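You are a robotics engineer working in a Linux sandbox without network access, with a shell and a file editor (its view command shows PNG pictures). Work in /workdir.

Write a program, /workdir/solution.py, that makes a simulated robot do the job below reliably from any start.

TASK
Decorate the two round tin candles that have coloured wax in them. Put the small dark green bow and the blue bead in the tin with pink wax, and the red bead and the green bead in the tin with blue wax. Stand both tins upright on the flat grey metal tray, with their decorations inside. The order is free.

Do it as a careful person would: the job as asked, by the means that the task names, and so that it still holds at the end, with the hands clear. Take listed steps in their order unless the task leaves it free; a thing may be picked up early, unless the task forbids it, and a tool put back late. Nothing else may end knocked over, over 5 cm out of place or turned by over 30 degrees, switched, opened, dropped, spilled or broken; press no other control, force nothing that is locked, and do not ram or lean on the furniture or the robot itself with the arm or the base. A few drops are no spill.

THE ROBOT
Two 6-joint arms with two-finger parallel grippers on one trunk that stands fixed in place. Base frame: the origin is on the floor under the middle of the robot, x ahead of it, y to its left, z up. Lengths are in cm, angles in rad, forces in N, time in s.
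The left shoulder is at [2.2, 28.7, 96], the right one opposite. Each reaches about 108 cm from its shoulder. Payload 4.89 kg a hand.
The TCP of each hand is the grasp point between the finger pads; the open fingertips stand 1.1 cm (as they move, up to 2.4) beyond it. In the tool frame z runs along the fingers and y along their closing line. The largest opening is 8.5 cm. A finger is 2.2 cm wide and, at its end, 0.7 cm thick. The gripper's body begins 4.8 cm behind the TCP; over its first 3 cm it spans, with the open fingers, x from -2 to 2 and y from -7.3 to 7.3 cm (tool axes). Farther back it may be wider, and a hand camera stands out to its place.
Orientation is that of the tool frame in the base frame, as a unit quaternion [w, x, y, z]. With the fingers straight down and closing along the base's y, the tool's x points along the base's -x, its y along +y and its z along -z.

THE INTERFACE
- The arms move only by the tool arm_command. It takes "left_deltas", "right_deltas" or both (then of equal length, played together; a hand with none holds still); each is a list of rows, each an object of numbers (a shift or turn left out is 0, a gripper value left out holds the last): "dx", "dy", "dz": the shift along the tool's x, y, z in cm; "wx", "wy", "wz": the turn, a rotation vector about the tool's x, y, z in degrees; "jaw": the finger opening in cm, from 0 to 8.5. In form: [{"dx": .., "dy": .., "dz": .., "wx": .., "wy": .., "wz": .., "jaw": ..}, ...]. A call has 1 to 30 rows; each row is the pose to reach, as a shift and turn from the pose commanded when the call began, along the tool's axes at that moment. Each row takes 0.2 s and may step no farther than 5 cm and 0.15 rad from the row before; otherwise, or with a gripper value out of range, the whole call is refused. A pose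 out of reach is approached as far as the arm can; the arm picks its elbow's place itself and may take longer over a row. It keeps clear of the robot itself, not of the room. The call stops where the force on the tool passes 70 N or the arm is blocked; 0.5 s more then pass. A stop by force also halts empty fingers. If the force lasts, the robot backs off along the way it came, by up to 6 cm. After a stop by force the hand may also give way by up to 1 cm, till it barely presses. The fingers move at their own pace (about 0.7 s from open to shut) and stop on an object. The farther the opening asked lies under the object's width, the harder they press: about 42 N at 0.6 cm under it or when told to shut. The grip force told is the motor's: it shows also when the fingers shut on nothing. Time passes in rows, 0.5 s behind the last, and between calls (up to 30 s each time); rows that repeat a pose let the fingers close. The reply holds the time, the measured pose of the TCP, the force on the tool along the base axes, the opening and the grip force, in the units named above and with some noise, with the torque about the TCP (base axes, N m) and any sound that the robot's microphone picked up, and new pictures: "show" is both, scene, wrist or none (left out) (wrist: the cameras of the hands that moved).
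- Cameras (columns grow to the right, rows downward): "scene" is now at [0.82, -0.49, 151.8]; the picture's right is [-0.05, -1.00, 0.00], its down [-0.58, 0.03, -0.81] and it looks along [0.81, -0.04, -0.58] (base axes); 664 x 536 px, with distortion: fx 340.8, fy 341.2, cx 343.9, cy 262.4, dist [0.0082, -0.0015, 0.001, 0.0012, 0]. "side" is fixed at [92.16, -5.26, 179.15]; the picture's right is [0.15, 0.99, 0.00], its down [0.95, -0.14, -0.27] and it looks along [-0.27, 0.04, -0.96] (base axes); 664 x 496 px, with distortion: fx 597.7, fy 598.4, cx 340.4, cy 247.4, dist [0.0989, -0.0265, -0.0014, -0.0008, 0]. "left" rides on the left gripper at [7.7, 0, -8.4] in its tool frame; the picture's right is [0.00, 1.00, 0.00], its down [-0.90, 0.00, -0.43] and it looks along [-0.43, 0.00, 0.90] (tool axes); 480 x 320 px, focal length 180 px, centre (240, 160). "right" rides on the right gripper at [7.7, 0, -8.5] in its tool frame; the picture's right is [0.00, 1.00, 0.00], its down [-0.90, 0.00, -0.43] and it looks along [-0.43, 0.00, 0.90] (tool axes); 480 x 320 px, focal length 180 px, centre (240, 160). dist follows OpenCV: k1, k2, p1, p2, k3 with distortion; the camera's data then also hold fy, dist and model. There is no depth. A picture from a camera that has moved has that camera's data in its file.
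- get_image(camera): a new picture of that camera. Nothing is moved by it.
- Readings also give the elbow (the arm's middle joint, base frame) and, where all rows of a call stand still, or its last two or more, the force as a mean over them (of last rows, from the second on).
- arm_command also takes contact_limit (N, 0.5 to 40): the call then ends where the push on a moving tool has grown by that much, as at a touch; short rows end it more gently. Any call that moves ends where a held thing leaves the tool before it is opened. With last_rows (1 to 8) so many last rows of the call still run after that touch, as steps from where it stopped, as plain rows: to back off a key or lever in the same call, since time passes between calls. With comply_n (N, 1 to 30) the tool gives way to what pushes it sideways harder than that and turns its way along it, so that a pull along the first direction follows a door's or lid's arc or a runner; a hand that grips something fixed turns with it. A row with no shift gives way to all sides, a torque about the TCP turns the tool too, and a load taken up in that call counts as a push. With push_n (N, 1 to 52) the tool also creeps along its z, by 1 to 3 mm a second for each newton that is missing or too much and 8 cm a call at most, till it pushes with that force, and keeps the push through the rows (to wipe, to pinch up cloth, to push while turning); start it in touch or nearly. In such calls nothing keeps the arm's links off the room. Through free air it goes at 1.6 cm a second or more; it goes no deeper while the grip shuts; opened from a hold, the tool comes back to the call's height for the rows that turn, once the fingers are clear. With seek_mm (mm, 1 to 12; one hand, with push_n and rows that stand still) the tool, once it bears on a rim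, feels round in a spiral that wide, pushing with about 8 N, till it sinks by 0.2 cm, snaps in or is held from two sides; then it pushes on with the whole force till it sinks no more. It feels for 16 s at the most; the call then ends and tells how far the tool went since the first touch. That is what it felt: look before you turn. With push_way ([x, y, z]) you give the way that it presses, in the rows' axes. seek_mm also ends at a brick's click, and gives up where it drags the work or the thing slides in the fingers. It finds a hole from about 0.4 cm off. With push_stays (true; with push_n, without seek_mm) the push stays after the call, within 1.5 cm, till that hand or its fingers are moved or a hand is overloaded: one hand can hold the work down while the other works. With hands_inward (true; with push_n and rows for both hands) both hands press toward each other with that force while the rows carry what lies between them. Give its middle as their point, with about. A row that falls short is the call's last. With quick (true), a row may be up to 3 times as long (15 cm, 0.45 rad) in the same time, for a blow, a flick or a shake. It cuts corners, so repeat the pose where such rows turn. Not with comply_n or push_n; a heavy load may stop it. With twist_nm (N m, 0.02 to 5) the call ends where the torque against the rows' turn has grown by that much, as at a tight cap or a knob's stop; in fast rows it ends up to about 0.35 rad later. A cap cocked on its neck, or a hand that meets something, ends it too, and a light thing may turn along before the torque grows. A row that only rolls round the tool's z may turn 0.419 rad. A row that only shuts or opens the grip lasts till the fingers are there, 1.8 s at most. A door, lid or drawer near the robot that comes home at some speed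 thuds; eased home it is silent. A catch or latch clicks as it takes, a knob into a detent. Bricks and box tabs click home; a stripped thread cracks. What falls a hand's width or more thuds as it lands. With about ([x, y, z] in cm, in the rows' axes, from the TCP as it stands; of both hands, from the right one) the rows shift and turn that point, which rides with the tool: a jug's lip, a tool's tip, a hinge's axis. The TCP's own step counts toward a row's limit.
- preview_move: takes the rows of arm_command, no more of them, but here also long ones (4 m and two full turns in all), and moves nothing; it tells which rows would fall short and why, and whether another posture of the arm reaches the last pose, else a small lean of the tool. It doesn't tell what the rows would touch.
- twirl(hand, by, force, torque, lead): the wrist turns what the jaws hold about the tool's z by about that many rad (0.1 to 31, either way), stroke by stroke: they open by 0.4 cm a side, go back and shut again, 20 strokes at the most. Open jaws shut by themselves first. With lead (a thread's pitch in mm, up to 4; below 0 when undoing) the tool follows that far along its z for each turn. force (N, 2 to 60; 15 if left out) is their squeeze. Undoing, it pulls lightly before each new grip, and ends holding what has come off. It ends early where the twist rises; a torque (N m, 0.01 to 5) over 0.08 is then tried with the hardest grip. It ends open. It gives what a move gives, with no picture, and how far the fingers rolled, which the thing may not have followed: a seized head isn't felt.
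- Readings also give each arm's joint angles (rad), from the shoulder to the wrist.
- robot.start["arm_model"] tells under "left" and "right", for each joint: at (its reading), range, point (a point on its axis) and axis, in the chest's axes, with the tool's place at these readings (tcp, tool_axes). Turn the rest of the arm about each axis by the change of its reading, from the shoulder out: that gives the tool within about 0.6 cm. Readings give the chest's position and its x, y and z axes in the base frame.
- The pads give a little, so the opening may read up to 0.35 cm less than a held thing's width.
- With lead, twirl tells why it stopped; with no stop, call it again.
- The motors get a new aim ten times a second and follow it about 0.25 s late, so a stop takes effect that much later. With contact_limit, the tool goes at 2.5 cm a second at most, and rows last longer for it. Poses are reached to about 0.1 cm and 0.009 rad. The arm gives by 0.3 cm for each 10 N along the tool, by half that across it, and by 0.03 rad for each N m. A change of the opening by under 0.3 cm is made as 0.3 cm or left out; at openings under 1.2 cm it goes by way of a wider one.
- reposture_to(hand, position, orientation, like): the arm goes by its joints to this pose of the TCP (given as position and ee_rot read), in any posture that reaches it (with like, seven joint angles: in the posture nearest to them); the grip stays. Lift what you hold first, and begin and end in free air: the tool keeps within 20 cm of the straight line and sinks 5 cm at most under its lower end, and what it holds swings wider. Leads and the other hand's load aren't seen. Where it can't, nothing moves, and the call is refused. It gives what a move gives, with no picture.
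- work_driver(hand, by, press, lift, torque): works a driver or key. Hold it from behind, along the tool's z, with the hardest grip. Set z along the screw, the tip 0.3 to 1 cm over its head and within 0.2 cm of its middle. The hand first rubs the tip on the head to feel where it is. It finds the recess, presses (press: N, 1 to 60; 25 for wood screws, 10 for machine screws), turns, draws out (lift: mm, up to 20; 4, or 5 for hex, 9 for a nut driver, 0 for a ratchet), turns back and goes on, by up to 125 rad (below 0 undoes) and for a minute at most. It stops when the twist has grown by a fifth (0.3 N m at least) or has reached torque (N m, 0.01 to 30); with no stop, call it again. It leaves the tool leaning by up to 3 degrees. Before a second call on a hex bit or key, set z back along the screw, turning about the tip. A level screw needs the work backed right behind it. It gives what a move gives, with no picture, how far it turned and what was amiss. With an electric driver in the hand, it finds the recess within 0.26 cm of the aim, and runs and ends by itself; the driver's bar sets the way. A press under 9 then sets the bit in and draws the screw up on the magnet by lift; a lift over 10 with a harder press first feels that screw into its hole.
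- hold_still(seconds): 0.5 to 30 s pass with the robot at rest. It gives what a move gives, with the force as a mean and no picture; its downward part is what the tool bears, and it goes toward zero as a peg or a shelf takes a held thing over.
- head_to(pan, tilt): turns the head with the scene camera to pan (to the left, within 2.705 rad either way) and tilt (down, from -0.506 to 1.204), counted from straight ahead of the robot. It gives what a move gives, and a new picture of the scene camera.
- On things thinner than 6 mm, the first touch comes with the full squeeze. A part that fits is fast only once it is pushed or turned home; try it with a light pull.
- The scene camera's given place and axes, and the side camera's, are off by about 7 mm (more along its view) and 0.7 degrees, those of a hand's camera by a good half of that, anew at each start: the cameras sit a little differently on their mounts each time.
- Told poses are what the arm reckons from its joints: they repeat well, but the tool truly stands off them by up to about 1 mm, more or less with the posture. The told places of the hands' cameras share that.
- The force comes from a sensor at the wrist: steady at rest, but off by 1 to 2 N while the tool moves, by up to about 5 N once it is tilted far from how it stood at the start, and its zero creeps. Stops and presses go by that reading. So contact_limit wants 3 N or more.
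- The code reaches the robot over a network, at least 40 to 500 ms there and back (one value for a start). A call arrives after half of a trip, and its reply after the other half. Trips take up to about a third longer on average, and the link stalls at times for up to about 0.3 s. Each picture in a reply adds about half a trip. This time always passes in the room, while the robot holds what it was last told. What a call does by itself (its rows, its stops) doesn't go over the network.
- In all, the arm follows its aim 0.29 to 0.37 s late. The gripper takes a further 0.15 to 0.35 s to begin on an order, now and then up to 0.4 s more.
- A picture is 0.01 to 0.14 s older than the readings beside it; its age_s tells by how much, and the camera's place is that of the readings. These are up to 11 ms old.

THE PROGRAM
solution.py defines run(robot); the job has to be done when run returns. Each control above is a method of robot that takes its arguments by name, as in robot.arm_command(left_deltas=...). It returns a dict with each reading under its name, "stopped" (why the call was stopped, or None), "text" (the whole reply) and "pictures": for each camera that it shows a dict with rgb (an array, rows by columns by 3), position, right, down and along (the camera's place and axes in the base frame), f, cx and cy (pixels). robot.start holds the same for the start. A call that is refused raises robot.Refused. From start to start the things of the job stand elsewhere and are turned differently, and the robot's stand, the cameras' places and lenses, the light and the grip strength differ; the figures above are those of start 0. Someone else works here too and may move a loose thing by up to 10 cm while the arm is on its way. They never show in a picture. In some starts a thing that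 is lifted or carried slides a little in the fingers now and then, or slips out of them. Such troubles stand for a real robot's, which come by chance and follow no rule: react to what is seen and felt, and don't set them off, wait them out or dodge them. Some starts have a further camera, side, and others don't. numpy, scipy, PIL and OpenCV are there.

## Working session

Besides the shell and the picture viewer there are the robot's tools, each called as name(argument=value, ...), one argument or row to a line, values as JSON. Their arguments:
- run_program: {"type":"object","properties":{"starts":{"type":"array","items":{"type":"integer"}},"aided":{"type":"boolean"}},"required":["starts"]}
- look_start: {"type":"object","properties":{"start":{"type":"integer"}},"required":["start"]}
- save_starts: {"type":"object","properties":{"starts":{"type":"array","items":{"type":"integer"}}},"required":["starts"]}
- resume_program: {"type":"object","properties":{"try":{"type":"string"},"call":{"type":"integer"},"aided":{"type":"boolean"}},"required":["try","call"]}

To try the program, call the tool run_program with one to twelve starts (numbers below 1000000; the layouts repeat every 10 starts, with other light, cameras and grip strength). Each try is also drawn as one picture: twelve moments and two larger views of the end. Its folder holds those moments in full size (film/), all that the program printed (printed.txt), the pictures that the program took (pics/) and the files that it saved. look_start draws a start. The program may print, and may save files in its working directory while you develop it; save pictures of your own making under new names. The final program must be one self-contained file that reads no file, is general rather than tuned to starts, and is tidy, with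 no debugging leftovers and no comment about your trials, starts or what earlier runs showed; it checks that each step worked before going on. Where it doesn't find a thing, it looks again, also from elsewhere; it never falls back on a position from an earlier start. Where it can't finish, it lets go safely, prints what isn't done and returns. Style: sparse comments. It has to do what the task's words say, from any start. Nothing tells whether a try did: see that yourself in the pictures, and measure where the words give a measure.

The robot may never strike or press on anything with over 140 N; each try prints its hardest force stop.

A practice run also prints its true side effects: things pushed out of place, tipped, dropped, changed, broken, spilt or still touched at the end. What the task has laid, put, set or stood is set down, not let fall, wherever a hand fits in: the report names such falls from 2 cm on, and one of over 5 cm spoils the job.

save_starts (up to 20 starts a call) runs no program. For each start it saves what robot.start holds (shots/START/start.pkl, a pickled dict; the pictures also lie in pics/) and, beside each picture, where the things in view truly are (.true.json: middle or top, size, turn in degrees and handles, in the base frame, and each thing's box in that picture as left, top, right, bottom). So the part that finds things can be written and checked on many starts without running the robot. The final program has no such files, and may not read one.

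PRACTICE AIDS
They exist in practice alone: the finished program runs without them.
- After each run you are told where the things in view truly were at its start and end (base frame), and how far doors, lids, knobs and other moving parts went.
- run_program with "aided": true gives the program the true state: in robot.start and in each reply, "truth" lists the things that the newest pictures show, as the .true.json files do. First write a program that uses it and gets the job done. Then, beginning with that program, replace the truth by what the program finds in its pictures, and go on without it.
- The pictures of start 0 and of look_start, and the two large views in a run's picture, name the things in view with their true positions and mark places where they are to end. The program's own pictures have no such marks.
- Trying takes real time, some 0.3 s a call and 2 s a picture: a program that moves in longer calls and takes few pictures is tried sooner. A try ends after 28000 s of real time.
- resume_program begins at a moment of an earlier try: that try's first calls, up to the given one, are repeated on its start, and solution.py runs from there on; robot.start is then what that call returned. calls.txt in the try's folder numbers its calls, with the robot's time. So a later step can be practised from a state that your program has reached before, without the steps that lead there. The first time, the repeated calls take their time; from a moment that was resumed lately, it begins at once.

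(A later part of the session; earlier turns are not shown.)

```bash
cd /workdir; cat > tl.py <<'E'
import json,glob,pickle,sys
for s in range(int(sys.argv[1]),int(sys.argv[2])):
    st=pickle.load(open(f'shots/{s}/start.pkl','rb'))
    print('==',s,list(st['pictures']),st['left_position'],st['right_position'],st['head pan, tilt'],st['chest position'], st['pictures']['scene']['position'])
    seen={}
    for f in glob.glob(f'shots/{s}/pics/*.true.json'):
        for t in json.load(open(f))['things']:
            seen[(t['name'],str(t.get('centre',t.get('top'))))]=t
    for k in sorted(seen):
        t=seen[k];print('   ',' '.join(str(b) if a in('name','centre','size','yaw','tilt','foot_top_z') else f'{a}={b}' for a,b in t.items() if a!='box'))
E
python3 tl.py 0 20
```

```text
== 0 ['scene', 'right', 'left', 'side'] [54.24, 14.22, 107.58] [52.0, -31.67, 101.42] [-0.052, 0.623] [-0.01, -0.01, 96.0] [  0.82  -0.49 151.8 ]
    blue glass bead [73.8, -14.9, 75.7] [1.4, 1.3, 1.3] 53.0 0 [75.0, 76.3]
    candle tin [82.3, -33.3, 76.3] [5.8, 5.6, 2.6] 172.0 0 [75.0, 77.6]
    candle tin [90.2, 1.7, 76.3] [5.8, 5.6, 2.6] 45.0 0 [75.0, 77.6]
    cooling tray [73.5, 31.2, 75.6] [13.0, 22.0, 1.2] -63.0 0 [75.0, 76.2]
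    cream glass bead [78.0, -25.0, 75.5] [1.1, 1.0, 1.0] -90.0 0 [75.0, 76.0]
    green glass bead [85.4, -22.4, 75.6] [1.2, 1.1, 1.1] -16.0 0 [75.0, 76.1]
    green resin bow [66.3, -9.6, 75.2] [2.0, 1.2, 0.5] 121.0 0 [75.0, 75.5]
    red glass bead [71.2, 5.5, 75.7] [1.4, 1.3, 1.3] 115.0 0 [75.0, 76.3]
== 1 ['scene', 'right', 'left', 'side'] [40.3, 58.92, 103.53] [67.37, -28.43, 99.42] [0.115, 0.768] [0.0, 0.01, 96.0] [1.4000e-01 1.0000e+00 1.5048e+02]
    blue glass bead [69.7, -19.5, 75.7] [1.4, 1.3, 1.3] -127.0 0 [75.0, 76.3]
    blue socket button [102.6, -20.8, 78.1] moves=slides axis=[0.0, 0.0, -1.0] now=-0.0 shut_open=[0.0, 0.3]
    candle tin [77.6, -6.7, 76.3] [5.8, 5.6, 2.6] 34.0 0 [75.0, 77.6]
    candle tin [83.9, -29.1, 76.3] [5.8, 5.6, 2.6] -151.0 0 [75.0, 77.6]
    cooling tray [71.2, 32.9, 75.6] [13.0, 22.0, 1.2] 168.0 0 [75.0, 76.2]
    cream glass bead [73.0, -25.0, 75.5] [1.1, 1.0, 1.0] -90.0 0 [75.0, 76.0]
    green glass bead [72.0, -13.6, 75.6] [1.2, 1.1, 1.1] -42.0 0 [75.0, 76.1]
    green resin bow [89.9, 16.2, 75.2] [2.0, 1.2, 0.5] 41.0 0 [75.0, 75.5]
    hot plate dial [97.5, -47.1, 77.8] handles=[[97.0, -47.1, 77.8]] moves=turns axis=[1.0, -0.02, 0.0] pivot=[98.4, -47.1, 77.8] now=0.0 shut_open=[0.0, 243.0]
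    hot plate plug [106.2, -23.0, 79.1] [5.8, 4.4, 2.1] -95.0 0 [78.1, 80.2]
    red glass bead [63.1, 2.7, 75.7] [1.4, 1.3, 1.3] 25.0 0 [75.0, 76.3]
    steel melting pot [101.9, -42.1, 85.0] [14.8, 28.7, 6.0] -97.0 0 [82.0, 88.0] handles=[[92.9, -41.0, 87.5]]
    yellow socket button [103.1, -15.2, 78.1] moves=slides axis=[0.0, 0.0, -1.0] now=-0.0 shut_open=[0.0, 0.3]
== 2 ['scene', 'right', 'left', 'side'] [54.71, 24.65, 101.49] [62.75, -37.34, 108.34] [0.223, 0.562] [0.02, 0.0, 96.01] [  0.8    2.13 152.39]
    blue glass bead [64.0, 1.6, 75.7] [1.4, 1.3, 1.3] 124.0 0 [75.0, 76.3]
    candle tin [79.2, 2.2, 76.3] [5.8, 5.6, 2.6] 128.0 0 [75.0, 77.6]
    candle tin [94.6, -22.8, 76.3] [5.8, 5.6, 2.6] -6.0 0 [75.0, 77.6]
    cooling tray [70.6, 22.0, 75.6] [13.0, 22.0, 1.2] 125.0 0 [75.0, 76.2]
    cream glass bead [73.0, -25.0, 75.5] [1.1, 1.0, 1.0] -90.0 0 [75.0, 76.0]
    green glass bead [73.4, -7.4, 75.6] [1.2, 1.1, 1.1] 80.0 0 [75.0, 76.1]
    green resin bow [87.8, 0.3, 75.2] [2.0, 1.2, 0.5] 154.0 0 [75.0, 75.5]
    kitchen scale tare button [88.9, 27.5, 76.9] handles=[[88.9, 27.5, 77.1]] moves=slides axis=[0.0, 0.0, -1.0] now=-0.0 shut_open=[0.0, 0.2]
    red glass bead [63.7, -9.9, 75.7] [1.4, 1.3, 1.3] 124.0 0 [75.0, 76.3]
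== 3 ['scene', 'right', 'left', 'side'] [54.64, 12.48, 109.08] [53.65, -33.3, 103.01] [0.075, 0.853] [-0.0, 0.01, 95.98] [ -0.28   0.63 149.75]
    blue glass bead [61.9, -16.8, 75.7] [1.4, 1.3, 1.3] -9.0 0 [75.0, 76.3]
    candle tin [75.9, -12.0, 76.3] [5.8, 5.6, 2.6] -22.0 0 [75.0, 77.6]
    candle tin [86.4, -7.3, 76.3] [5.8, 5.6, 2.6] -25.0 0 [75.0, 77.6]
    cooling tray [74.3, 19.9, 75.6] [13.0, 22.0, 1.2] -165.0 0 [75.0, 76.2]
    cream glass bead [73.0, -25.0, 75.5] [1.1, 1.0, 1.0] -90.0 0 [75.0, 76.0]
    green glass bead [71.5, -19.9, 75.6] [1.2, 1.1, 1.1] -64.0 0 [75.0, 76.1]
    green resin bow [87.1, 12.2, 75.2] [2.0, 1.2, 0.5] 177.0 0 [75.0, 75.5]
    red glass bead [77.1, -34.2, 75.7] [1.4, 1.3, 1.3] 43.0 0 [75.0, 76.3]
== 4 ['scene', 'right', 'left', 'side'] [53.54, 16.59, 100.41] [61.35, -42.26, 108.57] [0.22, 0.661] [-0.0, -0.01, 96.01] [  0.46   2.02 151.44]
    blue glass bead [87.6, -28.3, 75.7] [1.4, 1.3, 1.3] 11.0 0 [75.0, 76.3]
    candle tin [89.3, -18.6, 76.3] [5.8, 5.6, 2.6] -127.0 0 [75.0, 77.6]
    candle tin [91.7, -3.9, 76.3] [5.8, 5.6, 2.6] -155.0 0 [75.0, 77.6]
    cooling tray [75.3, 8.6, 75.6] [13.0, 22.0, 1.2] 156.0 0 [75.0, 76.2]
    cream glass bead [78.0, -30.0, 75.5] [1.1, 1.0, 1.0] -90.0 0 [75.0, 76.0]
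    green glass bead [80.5, -9.8, 75.6] [1.2, 1.1, 1.1] 64.0 0 [75.0, 76.1]
    green resin bow [78.7, -20.6, 75.2] [2.0, 1.2, 0.5] -42.0 0 [75.0, 75.5]
    red glass bead [67.9, -27.3, 75.7] [1.4, 1.3, 1.3] 166.0 0 [75.0, 76.3]
== 5 ['scene', 'right', 'left', 'side'] [62.13, 18.35, 105.86] [52.21, -20.53, 105.22] [-0.028, 0.946] [-0.0, -0.0, 96.0] [ -0.84  -0.22 148.99]
    blue glass bead [81.2, 2.8, 75.7] [1.4, 1.3, 1.3] 148.0 0 [75.0, 76.3]
    candle tin [77.2, 9.6, 76.3] [5.8, 5.6, 2.6] -91.0 0 [75.0, 77.6]
    candle tin [87.1, -22.9, 76.3] [5.8, 5.6, 2.6] 161.0 0 [75.0, 77.6]
    cooling tray [77.4, 34.7, 75.6] [13.0, 22.0, 1.2] -68.0 0 [75.0, 76.2]
    cream glass bead [78.0, -25.0, 75.5] [1.1, 1.0, 1.0] -90.0 0 [75.0, 76.0]
    green glass bead [72.7, -14.4, 75.6] [1.2, 1.1, 1.1] -2.0 0 [75.0, 76.1]
    green resin bow [81.3, -7.7, 75.2] [2.0, 1.2, 0.5] -109.0 0 [75.0, 75.5]
    kitchen scale tare button [93.9, 27.5, 76.9] handles=[[93.9, 27.5, 77.1]] moves=slides axis=[0.0, 0.0, -1.0] now=-0.0 shut_open=[0.0, 0.2]
    red glass bead [74.3, -33.9, 75.7] [1.4, 1.3, 1.3] -44.0 0 [75.0, 76.3]
== 6 ['scene', 'right', 'left', 'side'] [53.92, 15.43, 105.14] [59.4, -40.34, 105.76] [0.22, 0.862] [0.02, -0.0, 96.0] [ -0.51   1.82 149.67]
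    blue glass bead [69.1, -5.1, 75.7] [1.4, 1.3, 1.3] -52.0 0 [75.0, 76.3]
    candle tin [90.6, -0.2, 76.3] [5.8, 5.6, 2.6] -127.0 0 [75.0, 77.6]
    candle tin [96.2, -27.4, 76.3] [5.8, 5.6, 2.6] 90.0 0 [75.0, 77.6]
    cooling tray [74.2, 20.6, 75.6] [13.0, 22.0, 1.2] -70.0 0 [75.0, 76.2]
    cream glass bead [78.0, -25.0, 75.5] [1.1, 1.0, 1.0] -90.0 0 [75.0, 76.0]
    green glass bead [82.1, -13.3, 75.6] [1.2, 1.1, 1.1] 98.0 0 [75.0, 76.1]
    green resin bow [75.6, -16.5, 75.2] [2.0, 1.2, 0.5] 169.0 0 [75.0, 75.5]
    red glass bead [75.8, -21.1, 75.7] [1.4, 1.3, 1.3] 83.0 0 [75.0, 76.3]
== 7 ['scene', 'right', 'left', 'side'] [60.16, 13.43, 98.91] [61.25, -36.81, 104.0] [-0.119, 0.82] [0.01, 0.0, 95.99] [-1.3000e-01 -1.0000e+00  1.5003e+02]
    blue glass bead [80.6, -15.3, 75.7] [1.4, 1.3, 1.3] -108.0 0 [75.0, 76.3]
    candle tin [84.2, -1.5, 76.3] [5.8, 5.6, 2.6] -25.0 0 [75.0, 77.6]
    candle tin [87.5, -26.7, 76.3] [5.8, 5.6, 2.6] 14.0 0 [75.0, 77.6]
    cooling tray [83.0, 15.0, 75.6] [13.0, 22.0, 1.2] -90.0 0 [75.0, 76.2]
    cream glass bead [78.0, -25.0, 75.5] [1.1, 1.0, 1.0] -90.0 0 [75.0, 76.0]
    green glass bead [78.2, -28.1, 75.6] [1.2, 1.1, 1.1] 56.0 0 [75.0, 76.1]
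    green resin bow [68.8, 27.2, 75.2] [2.0, 1.2, 0.5] 35.0 0 [75.0, 75.5]
    kitchen scale tare button [93.9, 27.5, 76.9] handles=[[93.9, 27.5, 77.1]] moves=slides axis=[0.0, 0.0, -1.0] now=-0.0 shut_open=[0.0, 0.2]
    red glass bead [75.7, -19.9, 75.7] [1.4, 1.3, 1.3] -16.0 0 [75.0, 76.3]
== 8 ['scene', 'right', 'left', 'side'] [59.2, 12.64, 107.4] [53.43, -31.31, 109.18] [0.201, 0.869] [-0.0, 0.0, 96.0] [ -0.52   1.64 149.62]
    blue glass bead [79.2, -0.6, 75.7] [1.4, 1.3, 1.3] -41.0 0 [75.0, 76.3]
    candle tin [69.3, -8.4, 76.3] [5.8, 5.6, 2.6] 104.0 0 [75.0, 77.6]
    candle tin [86.6, -12.5, 76.3] [5.8, 5.6, 2.6] -32.0 0 [75.0, 77.6]
    cooling tray [77.5, 14.4, 75.6] [13.0, 22.0, 1.2] -50.0 0 [75.0, 76.2]
    cream glass bead [78.0, -30.0, 75.5] [1.1, 1.0, 1.0] -90.0 0 [75.0, 76.0]
    green glass bead [77.6, -21.6, 75.6] [1.2, 1.1, 1.1] 50.0 0 [75.0, 76.1]
    green resin bow [73.5, -19.5, 75.2] [2.0, 1.2, 0.5] 168.0 0 [75.0, 75.5]
    red glass bead [87.0, -6.0, 75.7] [1.4, 1.3, 1.3] 99.0 0 [75.0, 76.3]
== 9 ['scene', 'right', 'left', 'side'] [61.05, 29.53, 106.11] [63.5, -31.51, 106.27] [0.155, 0.764] [0.01, -0.01, 96.02] [1.1000e-01 1.3600e+00 1.5051e+02]
    blue glass bead [63.8, 1.0, 75.7] [1.4, 1.3, 1.3] -105.0 0 [75.0, 76.3]
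    candle tin [75.5, 6.0, 76.3] [5.8, 5.6, 2.6] 168.0 0 [75.0, 77.6]
    candle tin [87.8, -12.7, 76.3] [5.8, 5.6, 2.6] -170.0 0 [75.0, 77.6]
    cooling tray [70.2, 29.1, 75.6] [13.0, 22.0, 1.2] 161.0 0 [75.0, 76.2]
    cream glass bead [73.0, -20.0, 75.5] [1.1, 1.0, 1.0] -90.0 0 [75.0, 76.0]
    green glass bead [86.9, 1.5, 75.6] [1.2, 1.1, 1.1] -88.0 0 [75.0, 76.1]
    green resin bow [71.4, -4.1, 75.2] [2.0, 1.2, 0.5] 170.0 0 [75.0, 75.5]
    kitchen scale tare button [88.9, 32.5, 76.9] handles=[[88.9, 32.5, 77.1]] moves=slides axis=[0.0, 0.0, -1.0] now=-0.0 shut_open=[0.0, 0.2]
    red glass bead [70.7, -23.9, 75.7] [1.4, 1.3, 1.3] 178.0 0 [75.0, 76.3]
== 10 ['scene', 'right', 'left', 'side'] [54.91, 11.11, 102.43] [59.07, -29.76, 106.69] [0.068, 0.698] [0.01, -0.01, 96.01] [  0.51   0.62 151.1 ]
    blue glass bead [73.8, -14.9, 75.7] [1.4, 1.3, 1.3] 53.0 0 [75.0, 76.3]
    candle tin [82.3, -33.3, 76.3] [5.8, 5.6, 2.6] 172.0 0 [75.0, 77.6]
    candle tin [90.2, 1.7, 76.3] [5.8, 5.6, 2.6] 45.0 0 [75.0, 77.6]
    cooling tray [73.5, 31.2, 75.6] [13.0, 22.0, 1.2] -63.0 0 [75.0, 76.2]
    cream glass bead [78.0, -25.0, 75.5] [1.1, 1.0, 1.0] -90.0 0 [75.0, 76.0]
    green glass bead [85.4, -22.4, 75.6] [1.2, 1.1, 1.1] -16.0 0 [75.0, 76.1]
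    green resin bow [66.3, -9.6, 75.2] [2.0, 1.2, 0.5] 121.0 0 [75.0, 75.5]
    red glass bead [71.2, 5.5, 75.7] [1.4, 1.3, 1.3] 115.0 0 [75.0, 76.3]
== 11 ['scene', 'right', 'left', 'side'] [52.86, 18.66, 105.87] [52.04, -31.19, 105.57] [-0.019, 0.904] [0.0, 0.02, 95.99] [ -0.57  -0.16 149.33]
    blue glass bead [69.7, -19.5, 75.7] [1.4, 1.3, 1.3] -127.0 0 [75.0, 76.3]
    candle tin [77.6, -6.7, 76.3] [5.8, 5.6, 2.6] 34.0 0 [75.0, 77.6]
    candle tin [83.9, -29.1, 76.3] [5.8, 5.6, 2.6] -151.0 0 [75.0, 77.6]
    cooling tray [71.2, 32.9, 75.6] [13.0, 22.0, 1.2] 168.0 0 [75.0, 76.2]
    cream glass bead [73.0, -25.0, 75.5] [1.1, 1.0, 1.0] -90.0 0 [75.0, 76.0]
    green glass bead [72.0, -13.6, 75.6] [1.2, 1.1, 1.1] -42.0 0 [75.0, 76.1]
    green resin bow [89.8, 16.2, 75.2] [2.0, 1.2, 0.5] 41.0 0 [75.0, 75.5]
    red glass bead [63.1, 2.7, 75.7] [1.4, 1.3, 1.3] 25.0 0 [75.0, 76.3]
== 12 ['scene', 'right', 'left', 'side'] [61.42, 27.83, 106.41] [65.83, -33.29, 105.65] [-0.124, 0.707] [0.01, -0.01, 96.01] [  0.41  -1.13 151.03]
    blue glass bead [64.0, 1.6, 75.7] [1.4, 1.3, 1.3] 124.0 0 [75.0, 76.3]
    candle tin [79.2, 2.2, 76.3] [5.8, 5.6, 2.6] 128.0 0 [75.0, 77.6]
    candle tin [94.6, -22.8, 76.3] [5.8, 5.6, 2.6] -6.0 0 [75.0, 77.6]
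    cooling tray [70.6, 22.0, 75.6] [13.0, 22.0, 1.2] 125.0 0 [75.0, 76.2]
    cream glass bead [73.0, -25.0, 75.5] [1.1, 1.0, 1.0] -90.0 0 [75.0, 76.0]
    green glass bead [73.4, -7.4, 75.6] [1.2, 1.1, 1.1] 80.0 0 [75.0, 76.1]
    green resin bow [87.8, 0.3, 75.2] [2.0, 1.2, 0.5] 154.0 0 [75.0, 75.5]
    hot plate dial [97.5, -47.1, 77.8] handles=[[97.0, -47.1, 77.8]] moves=turns axis=[1.0, -0.02, 0.0] pivot=[98.4, -47.1, 77.8] now=0.0 shut_open=[0.0, 243.0]
    kitchen scale tare button [88.9, 27.5, 76.9] handles=[[88.9, 27.5, 77.1]] moves=slides axis=[0.0, 0.0, -1.0] now=-0.0 shut_open=[0.0, 0.2]
    red glass bead [63.7, -9.9, 75.7] [1.4, 1.3, 1.3] 124.0 0 [75.0, 76.3]
    steel stirring spoon [102.8, -43.9, 85.8] [13.5, 2.8, 1.5] 28.0 27 [81.9, 89.6]
== 13 ['scene', 'right', 'left', 'side'] [58.65, 23.94, 108.33] [63.58, -31.66, 106.23] [-0.14, 0.66] [-0.01, 0.0, 95.99] [  0.6   -1.29 151.46]
    blue glass bead [61.9, -16.8, 75.7] [1.4, 1.3, 1.3] -9.0 0 [75.0, 76.3]
    candle tin [75.9, -12.0, 76.3] [5.8, 5.6, 2.6] -22.0 0 [75.0, 77.6]
    candle tin [86.4, -7.3, 76.3] [5.8, 5.6, 2.6] -25.0 0 [75.0, 77.6]
    cooling tray [74.3, 19.9, 75.6] [13.0, 22.0, 1.2] -165.0 0 [75.0, 76.2]
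    cream glass bead [73.0, -25.0, 75.5] [1.1, 1.0, 1.0] -90.0 0 [75.0, 76.0]
    green glass bead [71.5, -19.9, 75.6] [1.2, 1.1, 1.1] -64.0 0 [75.0, 76.1]
    green resin bow [87.1, 12.2, 75.2] [2.0, 1.2, 0.5] 177.0 0 [75.0, 75.5]
    kitchen scale tare button [88.9, 27.5, 76.9] handles=[[88.9, 27.5, 77.1]] moves=slides axis=[0.0, 0.0, -1.0] now=-0.0 shut_open=[0.0, 0.2]
    red glass bead [77.1, -34.2, 75.7] [1.4, 1.3, 1.3] 43.0 0 [75.0, 76.3]
== 14 ['scene', 'right', 'left', 'side'] [55.28, 9.35, 106.24] [58.15, -30.79, 103.75] [0.175, 0.675] [-0.01, 0.0, 95.99] [  0.49   1.6  151.32]
    blue glass bead [87.6, -28.3, 75.7] [1.4, 1.3, 1.3] 11.0 0 [75.0, 76.3]
    candle tin [89.3, -18.6, 76.3] [5.8, 5.6, 2.6] -127.0 0 [75.0, 77.6]
    candle tin [91.7, -3.9, 76.3] [5.8, 5.6, 2.6] -155.0 0 [75.0, 77.6]
    cooling tray [75.3, 8.6, 75.6] [13.0, 22.0, 1.2] 156.0 0 [75.0, 76.2]
    cream glass bead [78.0, -30.0, 75.5] [1.1, 1.0, 1.0] -90.0 0 [75.0, 76.0]
    green glass bead [80.5, -9.8, 75.6] [1.2, 1.1, 1.1] 64.0 0 [75.0, 76.1]
    green resin bow [78.6, -20.6, 75.2] [2.0, 1.2, 0.5] -42.0 0 [75.0, 75.5]
    red glass bead [67.9, -27.3, 75.7] [1.4, 1.3, 1.3] 166.0 0 [75.0, 76.3]
== 15 ['scene', 'right', 'left', 'side'] [64.91, 29.37, 99.63] [63.87, -29.81, 105.2] [0.14, 0.798] [-0.01, 0.0, 96.01] [-4.0000e-02  1.2100e+00  1.5022e+02]
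    blue glass bead [81.2, 2.8, 75.7] [1.4, 1.3, 1.3] 148.0 0 [75.0, 76.3]
    candle tin [77.2, 9.6, 76.3] [5.8, 5.6, 2.6] -91.0 0 [75.0, 77.6]
    candle tin [87.1, -22.9, 76.3] [5.8, 5.6, 2.6] 161.0 0 [75.0, 77.6]
    cooling tray [77.4, 34.7, 75.6] [13.0, 22.0, 1.2] -68.0 0 [75.0, 76.2]
    cream glass bead [78.0, -25.0, 75.5] [1.1, 1.0, 1.0] -90.0 0 [75.0, 76.0]
    green glass bead [72.7, -14.4, 75.6] [1.2, 1.1, 1.1] -2.0 0 [75.0, 76.1]
    green resin bow [81.3, -7.7, 75.2] [2.0, 1.2, 0.5] -109.0 0 [75.0, 75.5]
    kitchen scale [102.5, 33.0, 75.9] [17.0, 22.0, 1.8] -90.0 0 [75.0, 76.8]
    kitchen scale tare button [93.9, 27.5, 76.9] handles=[[93.9, 27.5, 77.1]] moves=slides axis=[0.0, 0.0, -1.0] now=-0.0 shut_open=[0.0, 0.2]
    red glass bead [74.3, -33.9, 75.7] [1.4, 1.3, 1.3] -44.0 0 [75.0, 76.3]
== 16 ['scene', 'right', 'left', 'side'] [59.59, 14.51, 99.32] [54.18, -37.05, 104.26] [-0.058, 0.73] [0.02, -0.01, 96.0] [  0.37  -0.51 150.83]
    blue glass bead [69.1, -5.1, 75.7] [1.4, 1.3, 1.3] -52.0 0 [75.0, 76.3]
    candle tin [90.6, -0.2, 76.3] [5.8, 5.6, 2.6] -127.0 0 [75.0, 77.6]
    candle tin [96.2, -27.4, 76.3] [5.8, 5.6, 2.6] 90.0 0 [75.0, 77.6]
    cooling tray [74.2, 20.6, 75.6] [13.0, 22.0, 1.2] -70.0 0 [75.0, 76.2]
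    cream glass bead [78.0, -25.0, 75.5] [1.1, 1.0, 1.0] -90.0 0 [75.0, 76.0]
    green glass bead [82.1, -13.3, 75.6] [1.2, 1.1, 1.1] 98.0 0 [75.0, 76.1]
    green resin bow [75.6, -16.5, 75.2] [2.0, 1.2, 0.5] 169.0 0 [75.0, 75.5]
    kitchen scale tare button [93.9, 27.5, 76.9] handles=[[93.9, 27.5, 77.1]] moves=slides axis=[0.0, 0.0, -1.0] now=-0.0 shut_open=[0.0, 0.2]
    red glass bead [75.8, -21.1, 75.7] [1.4, 1.3, 1.3] 83.0 0 [75.0, 76.3]
== 17 ['scene', 'right', 'left', 'side'] [57.22, 17.22, 99.03] [67.4, -43.34, 99.59] [-0.185, 0.88] [0.0, 0.01, 95.99] [ -0.55  -1.5  149.53]
    blue glass bead [80.6, -15.3, 75.7] [1.4, 1.3, 1.3] -108.0 0 [75.0, 76.3]
    candle tin [102.5, -56.2, 76.3] [5.8, 5.6, 2.6] -90.0 0 [75.0, 77.6]
    candle tin [84.2, -1.5, 76.3] [5.8, 5.6, 2.6] -25.0 0 [75.0, 77.6]
    candle tin [87.5, -26.7, 76.3] [5.8, 5.6, 2.6] 14.0 0 [75.0, 77.6]
    cooling tray [83.0, 15.0, 75.6] [13.0, 22.0, 1.2] -90.0 0 [75.0, 76.2]
    cream glass bead [78.0, -25.0, 75.5] [1.1, 1.0, 1.0] -90.0 0 [75.0, 76.0]
    green glass bead [78.2, -28.1, 75.6] [1.2, 1.1, 1.1] 57.0 0 [75.0, 76.1]
    green resin bow [68.8, 27.2, 75.2] [2.0, 1.2, 0.5] 35.0 0 [75.0, 75.5]
    hot plate dial [102.5, -47.1, 77.8] handles=[[102.0, -47.0, 77.8]] moves=turns axis=[1.0, -0.02, 0.0] pivot=[103.4, -47.1, 77.8] now=0.0 shut_open=[0.0, 243.0]
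    kitchen scale tare button [93.9, 27.5, 76.9] handles=[[93.9, 27.5, 77.1]] moves=slides axis=[0.0, 0.0, -1.0] now=-0.0 shut_open=[0.0, 0.2]
    red glass bead [75.7, -19.9, 75.7] [1.4, 1.3, 1.3] -16.0 0 [75.0, 76.3]
== 18 ['scene', 'right', 'left', 'side'] [54.93, 11.19, 109.24] [66.19, -45.39, 99.76] [0.03, 0.723] [-0.01, 0.01, 96.0] [  0.41   0.26 150.89]
    blue glass bead [79.2, -0.6, 75.7] [1.4, 1.3, 1.3] -41.0 0 [75.0, 76.3]
    candle tin [69.3, -8.4, 76.3] [5.8, 5.6, 2.6] 104.0 0 [75.0, 77.6]
    candle tin [86.6, -12.5, 76.3] [5.8, 5.6, 2.6] -32.0 0 [75.0, 77.6]
    cooling tray [77.5, 14.4, 75.6] [13.0, 22.0, 1.2] -50.0 0 [75.0, 76.2]
    cream glass bead [78.0, -30.0, 75.5] [1.1, 1.0, 1.0] -90.0 0 [75.0, 76.0]
    green glass bead [77.6, -21.6, 75.6] [1.2, 1.1, 1.1] 50.0 0 [75.0, 76.1]
    green resin bow [73.5, -19.5, 75.2] [2.0, 1.2, 0.5] 168.0 0 [75.0, 75.5]
    hot plate dial [102.5, -52.1, 77.8] handles=[[102.0, -52.1, 77.8]] moves=turns axis=[1.0, -0.02, 0.0] pivot=[103.4, -52.1, 77.8] now=0.0 shut_open=[0.0, 243.0]
    red glass bead [87.0, -6.0, 75.7] [1.4, 1.3, 1.3] 99.0 0 [75.0, 76.3]
== 19 ['scene', 'right', 'left', 'side'] [68.41, 32.84, 102.3] [52.04, -28.43, 102.05] [-0.009, 0.686] [0.0, 0.0, 96.0] [ 5.8000e-01 -8.0000e-02  1.5122e+02]
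    blue glass bead [63.8, 1.0, 75.7] [1.4, 1.3, 1.3] -105.0 0 [75.0, 76.3]
    candle tin [75.5, 6.0, 76.3] [5.8, 5.6, 2.6] 168.0 0 [75.0, 77.6]
    candle tin [87.8, -12.7, 76.3] [5.8, 5.6, 2.6] -170.0 0 [75.0, 77.6]
    cooling tray [70.2, 29.1, 75.6] [13.0, 22.0, 1.2] 161.0 0 [75.0, 76.2]
    cream glass bead [73.0, -20.0, 75.5] [1.1, 1.0, 1.0] -90.0 0 [75.0, 76.0]
    green glass bead [86.9, 1.5, 75.6] [1.2, 1.1, 1.1] -87.0 0 [75.0, 76.1]
    green resin bow [71.4, -4.1, 75.2] [2.0, 1.2, 0.5] 170.0 0 [75.0, 75.5]
    kitchen scale [97.5, 38.0, 75.9] [17.0, 22.0, 1.8] -90.0 0 [75.0, 76.8]
    kitchen scale tare button [88.9, 32.5, 76.9] handles=[[88.9, 32.5, 77.1]] moves=slides axis=[0.0, 0.0, -1.0] now=-0.0 shut_open=[0.0, 0.2]
    red glass bead [70.7, -23.9, 75.7] [1.4, 1.3, 1.3] 178.0 0 [75.0, 76.3]
    sponge [92.0, 60.5, 76.6] corners=[[96.9, 62.7, 75.3], [88.1, 64.2, 75.3], [87.1, 58.3, 76.7], [95.9, 56.8, 77.9]] top_z=78.2
```

View /workdir/v/sc0.png

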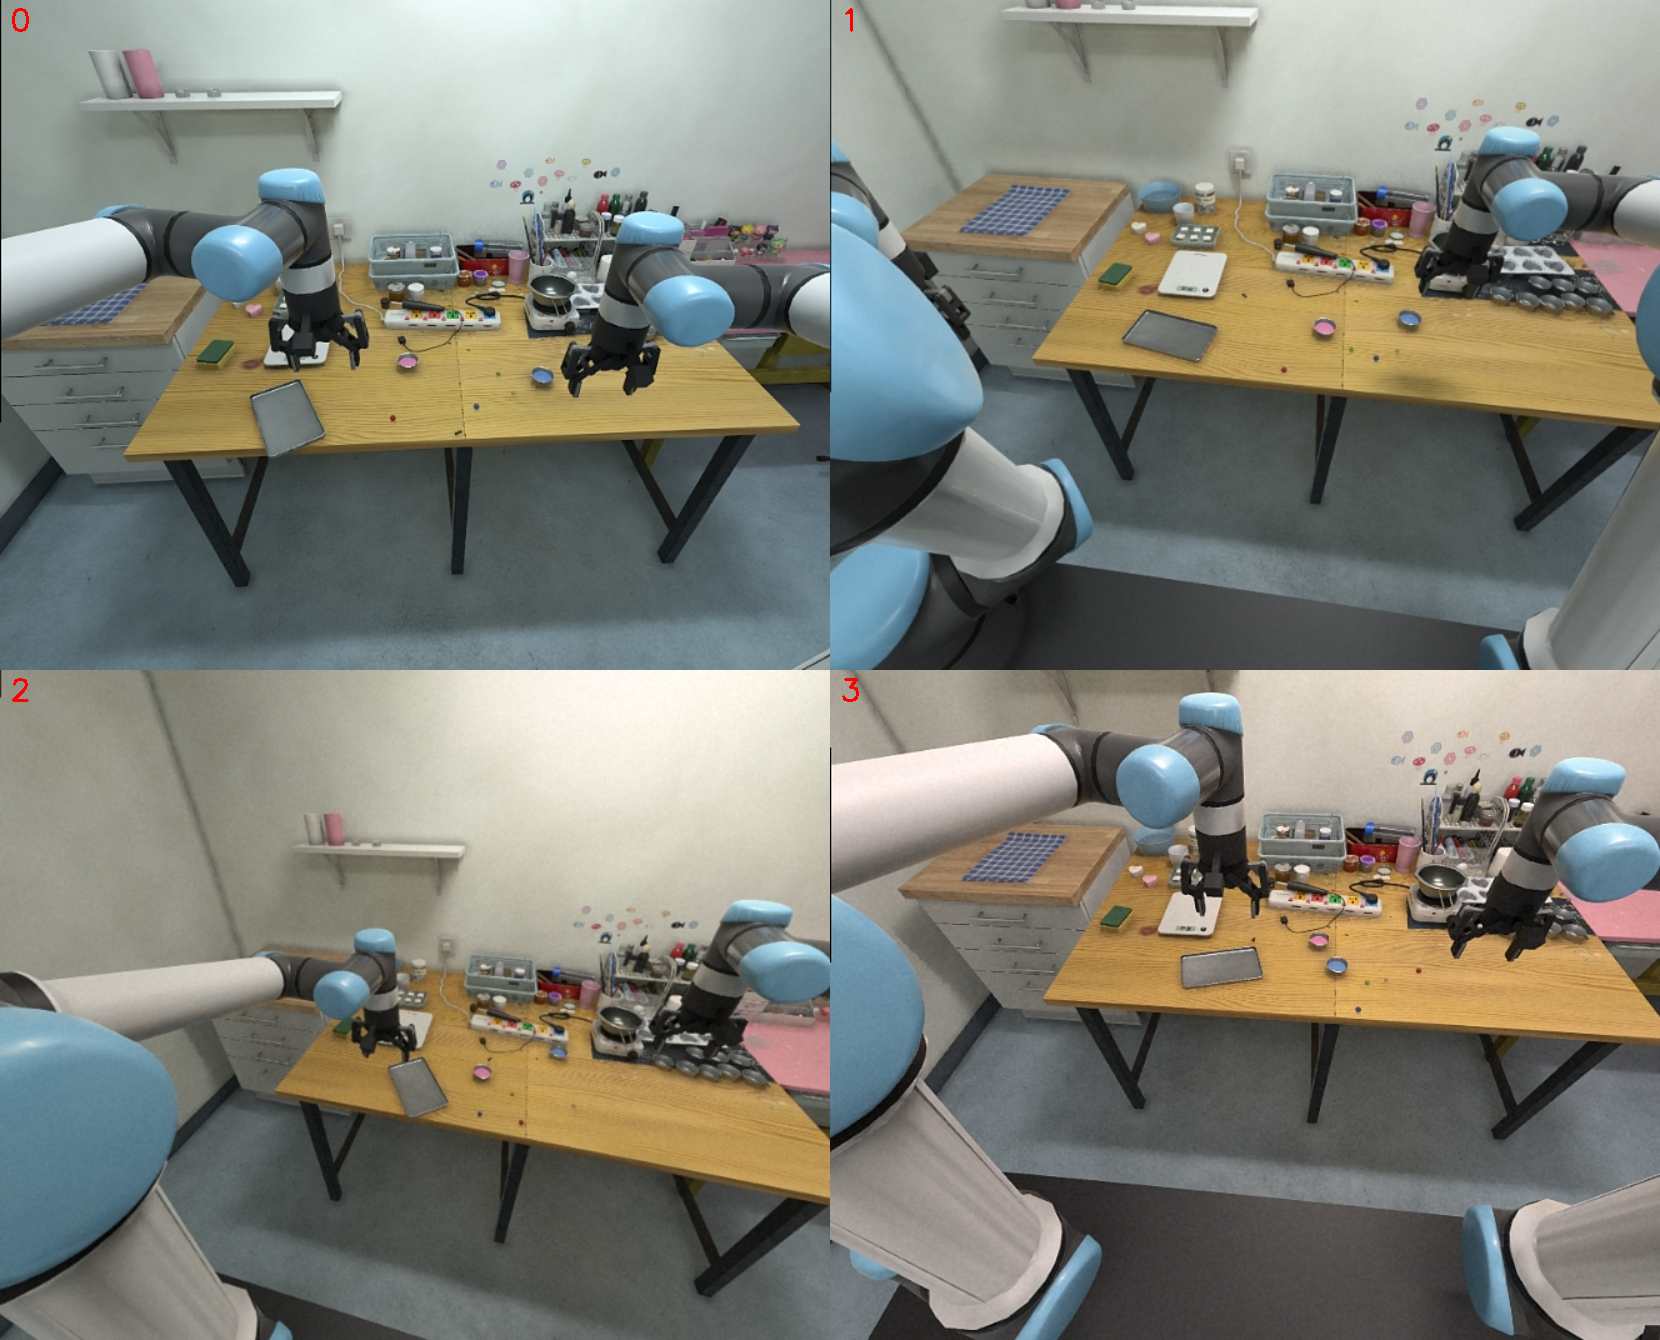

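View /workdir/v/sc1.png

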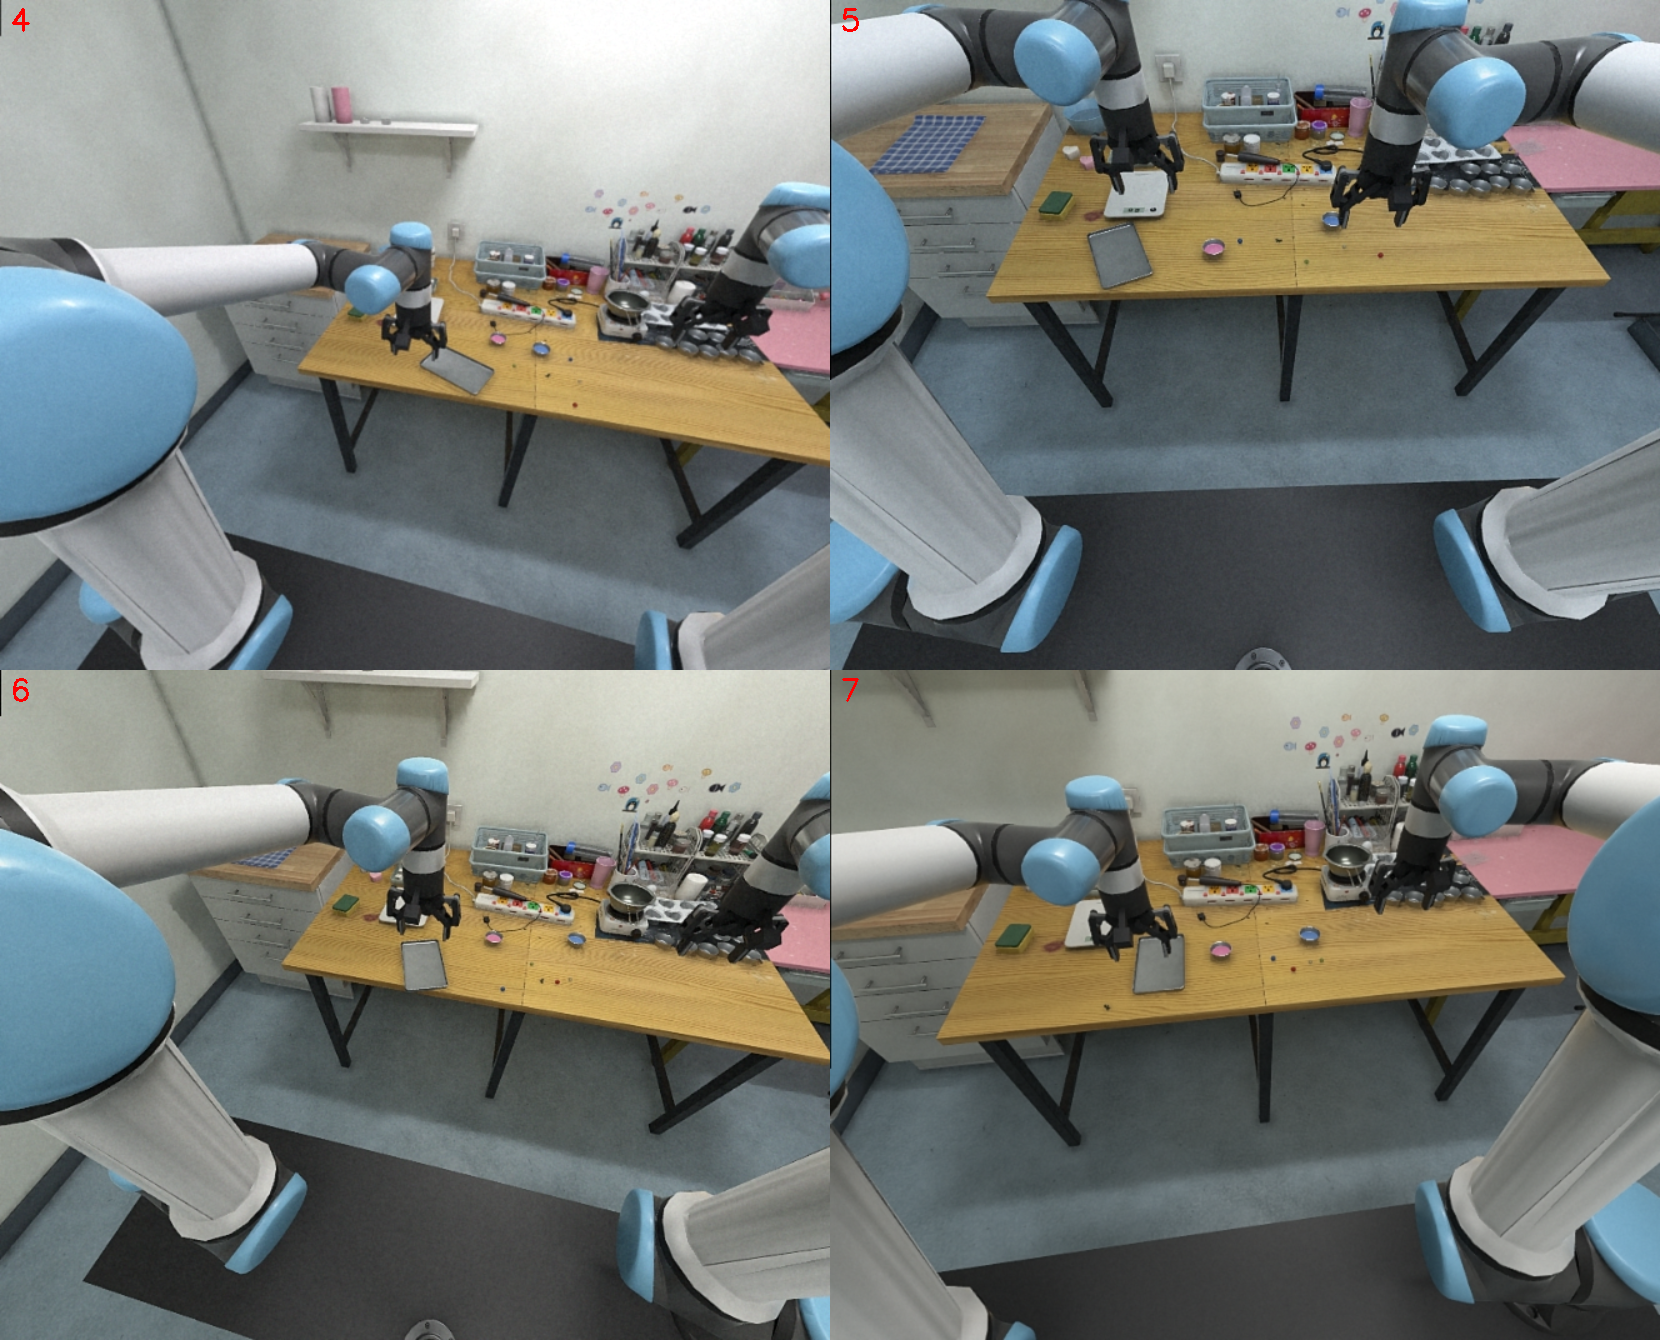

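View /workdir/v/sc2.png

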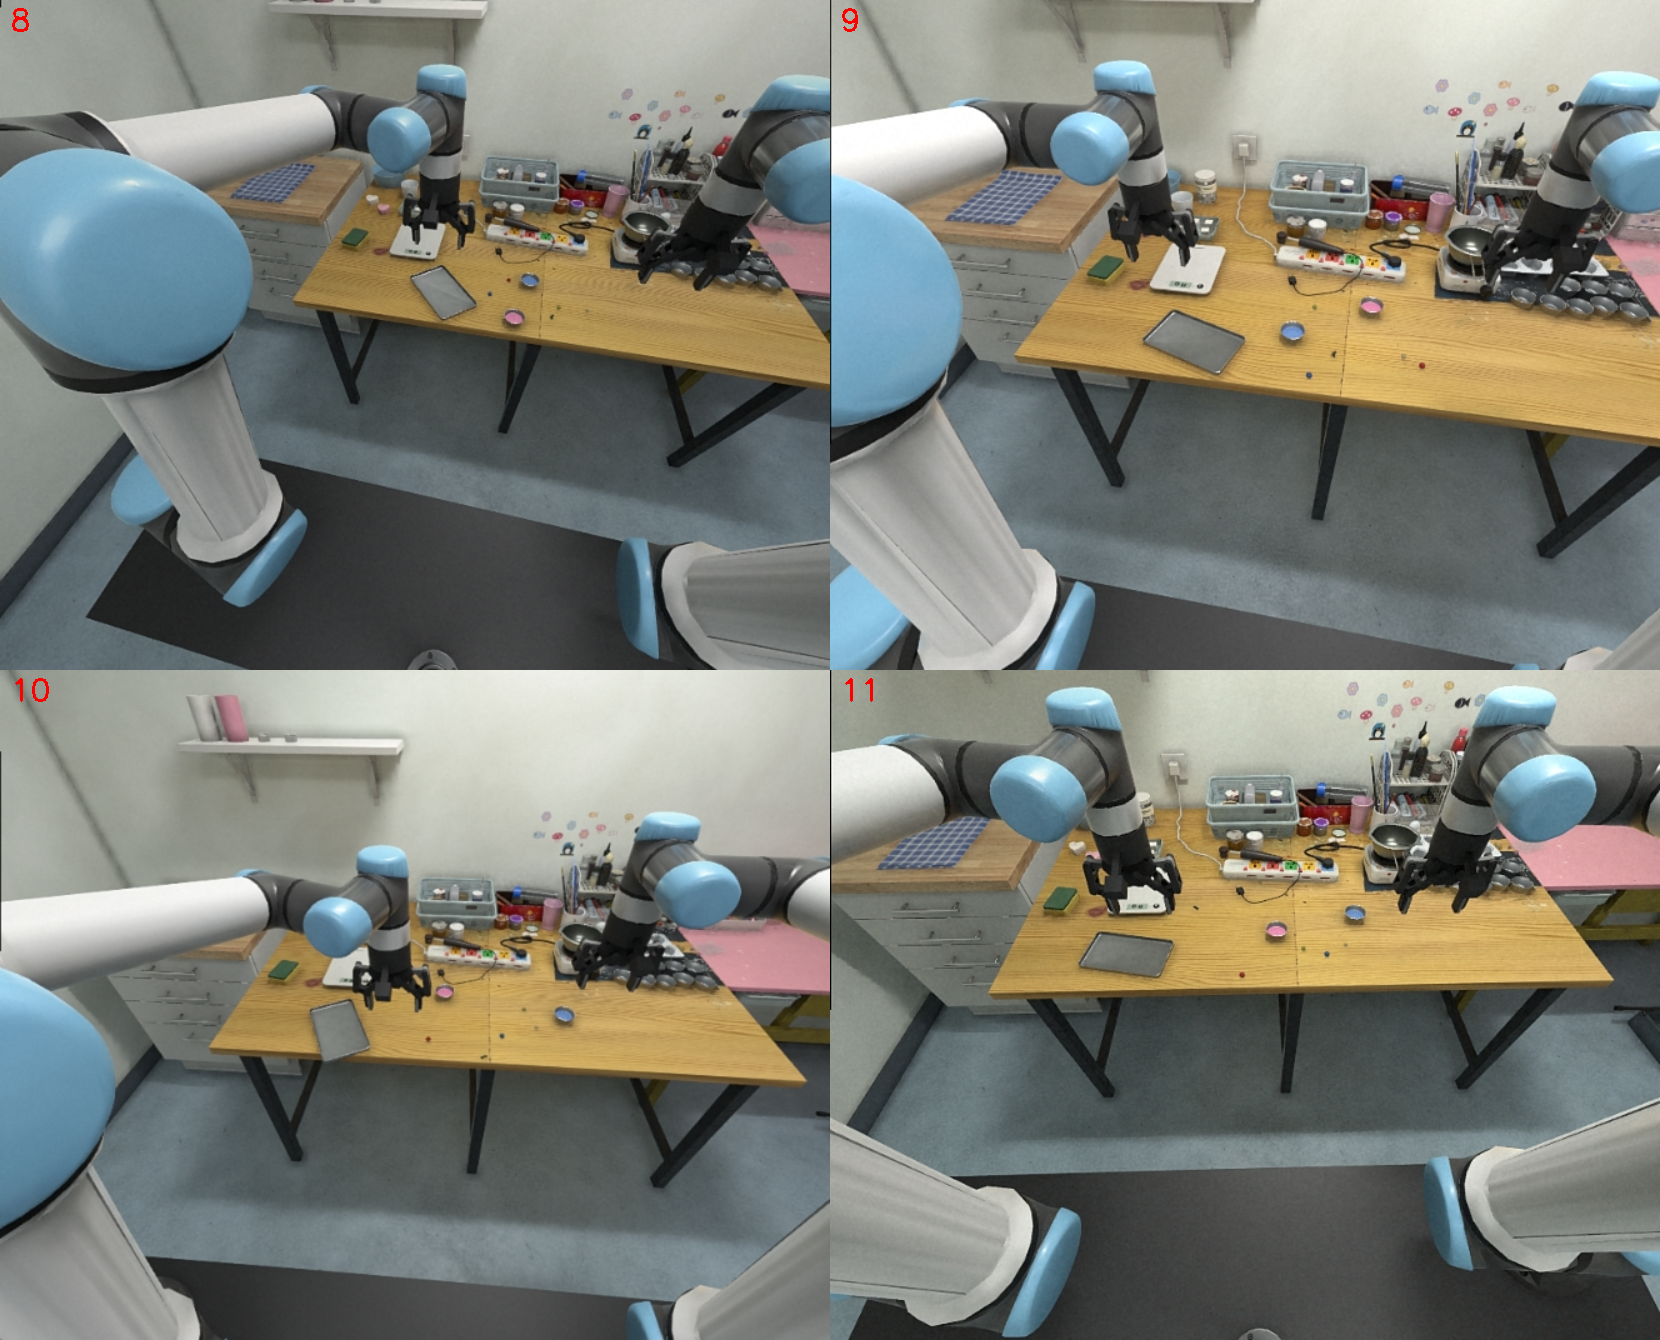

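```bash
cd /workdir; python3 -c "
import pickle,cv2,numpy as np
ims=[]
for s in [1,4,6,7]:
    st=pickle.load(open(f'shots/{s}/start.pkl','rb'))
    im=st['pictures']['side']['rgb'][...,::-1].copy()
    im=cv2.resize(im,(830,620))
    cv2.putText(im,str(s),(10,30),0,1,(0,0,255),2)
    ims.append(im)
cv2.imwrite(f'v/a.png',np.vstack([np.hstack(ims[:2]),np.hstack(ims[2:])]))
ims=[]
for s in [1,2,7,9,17,19]:
    st=pickle.load(open(f'shots/{s}/start.pkl','rb'))
    for c in ['right','left']:
      im=st['pictures'][c]['rgb'][...,::-1].copy()
      cv2.putText(im,str(s)+c,(10,30),0,1,(0,0,255),2)
      ims.append(im)
cv2.imwrite(f'v/b.png',np.vstack([np.hstack(ims[i:i+3]) for i in range(0,12,3)]))
"
```

```text
(no output)
```

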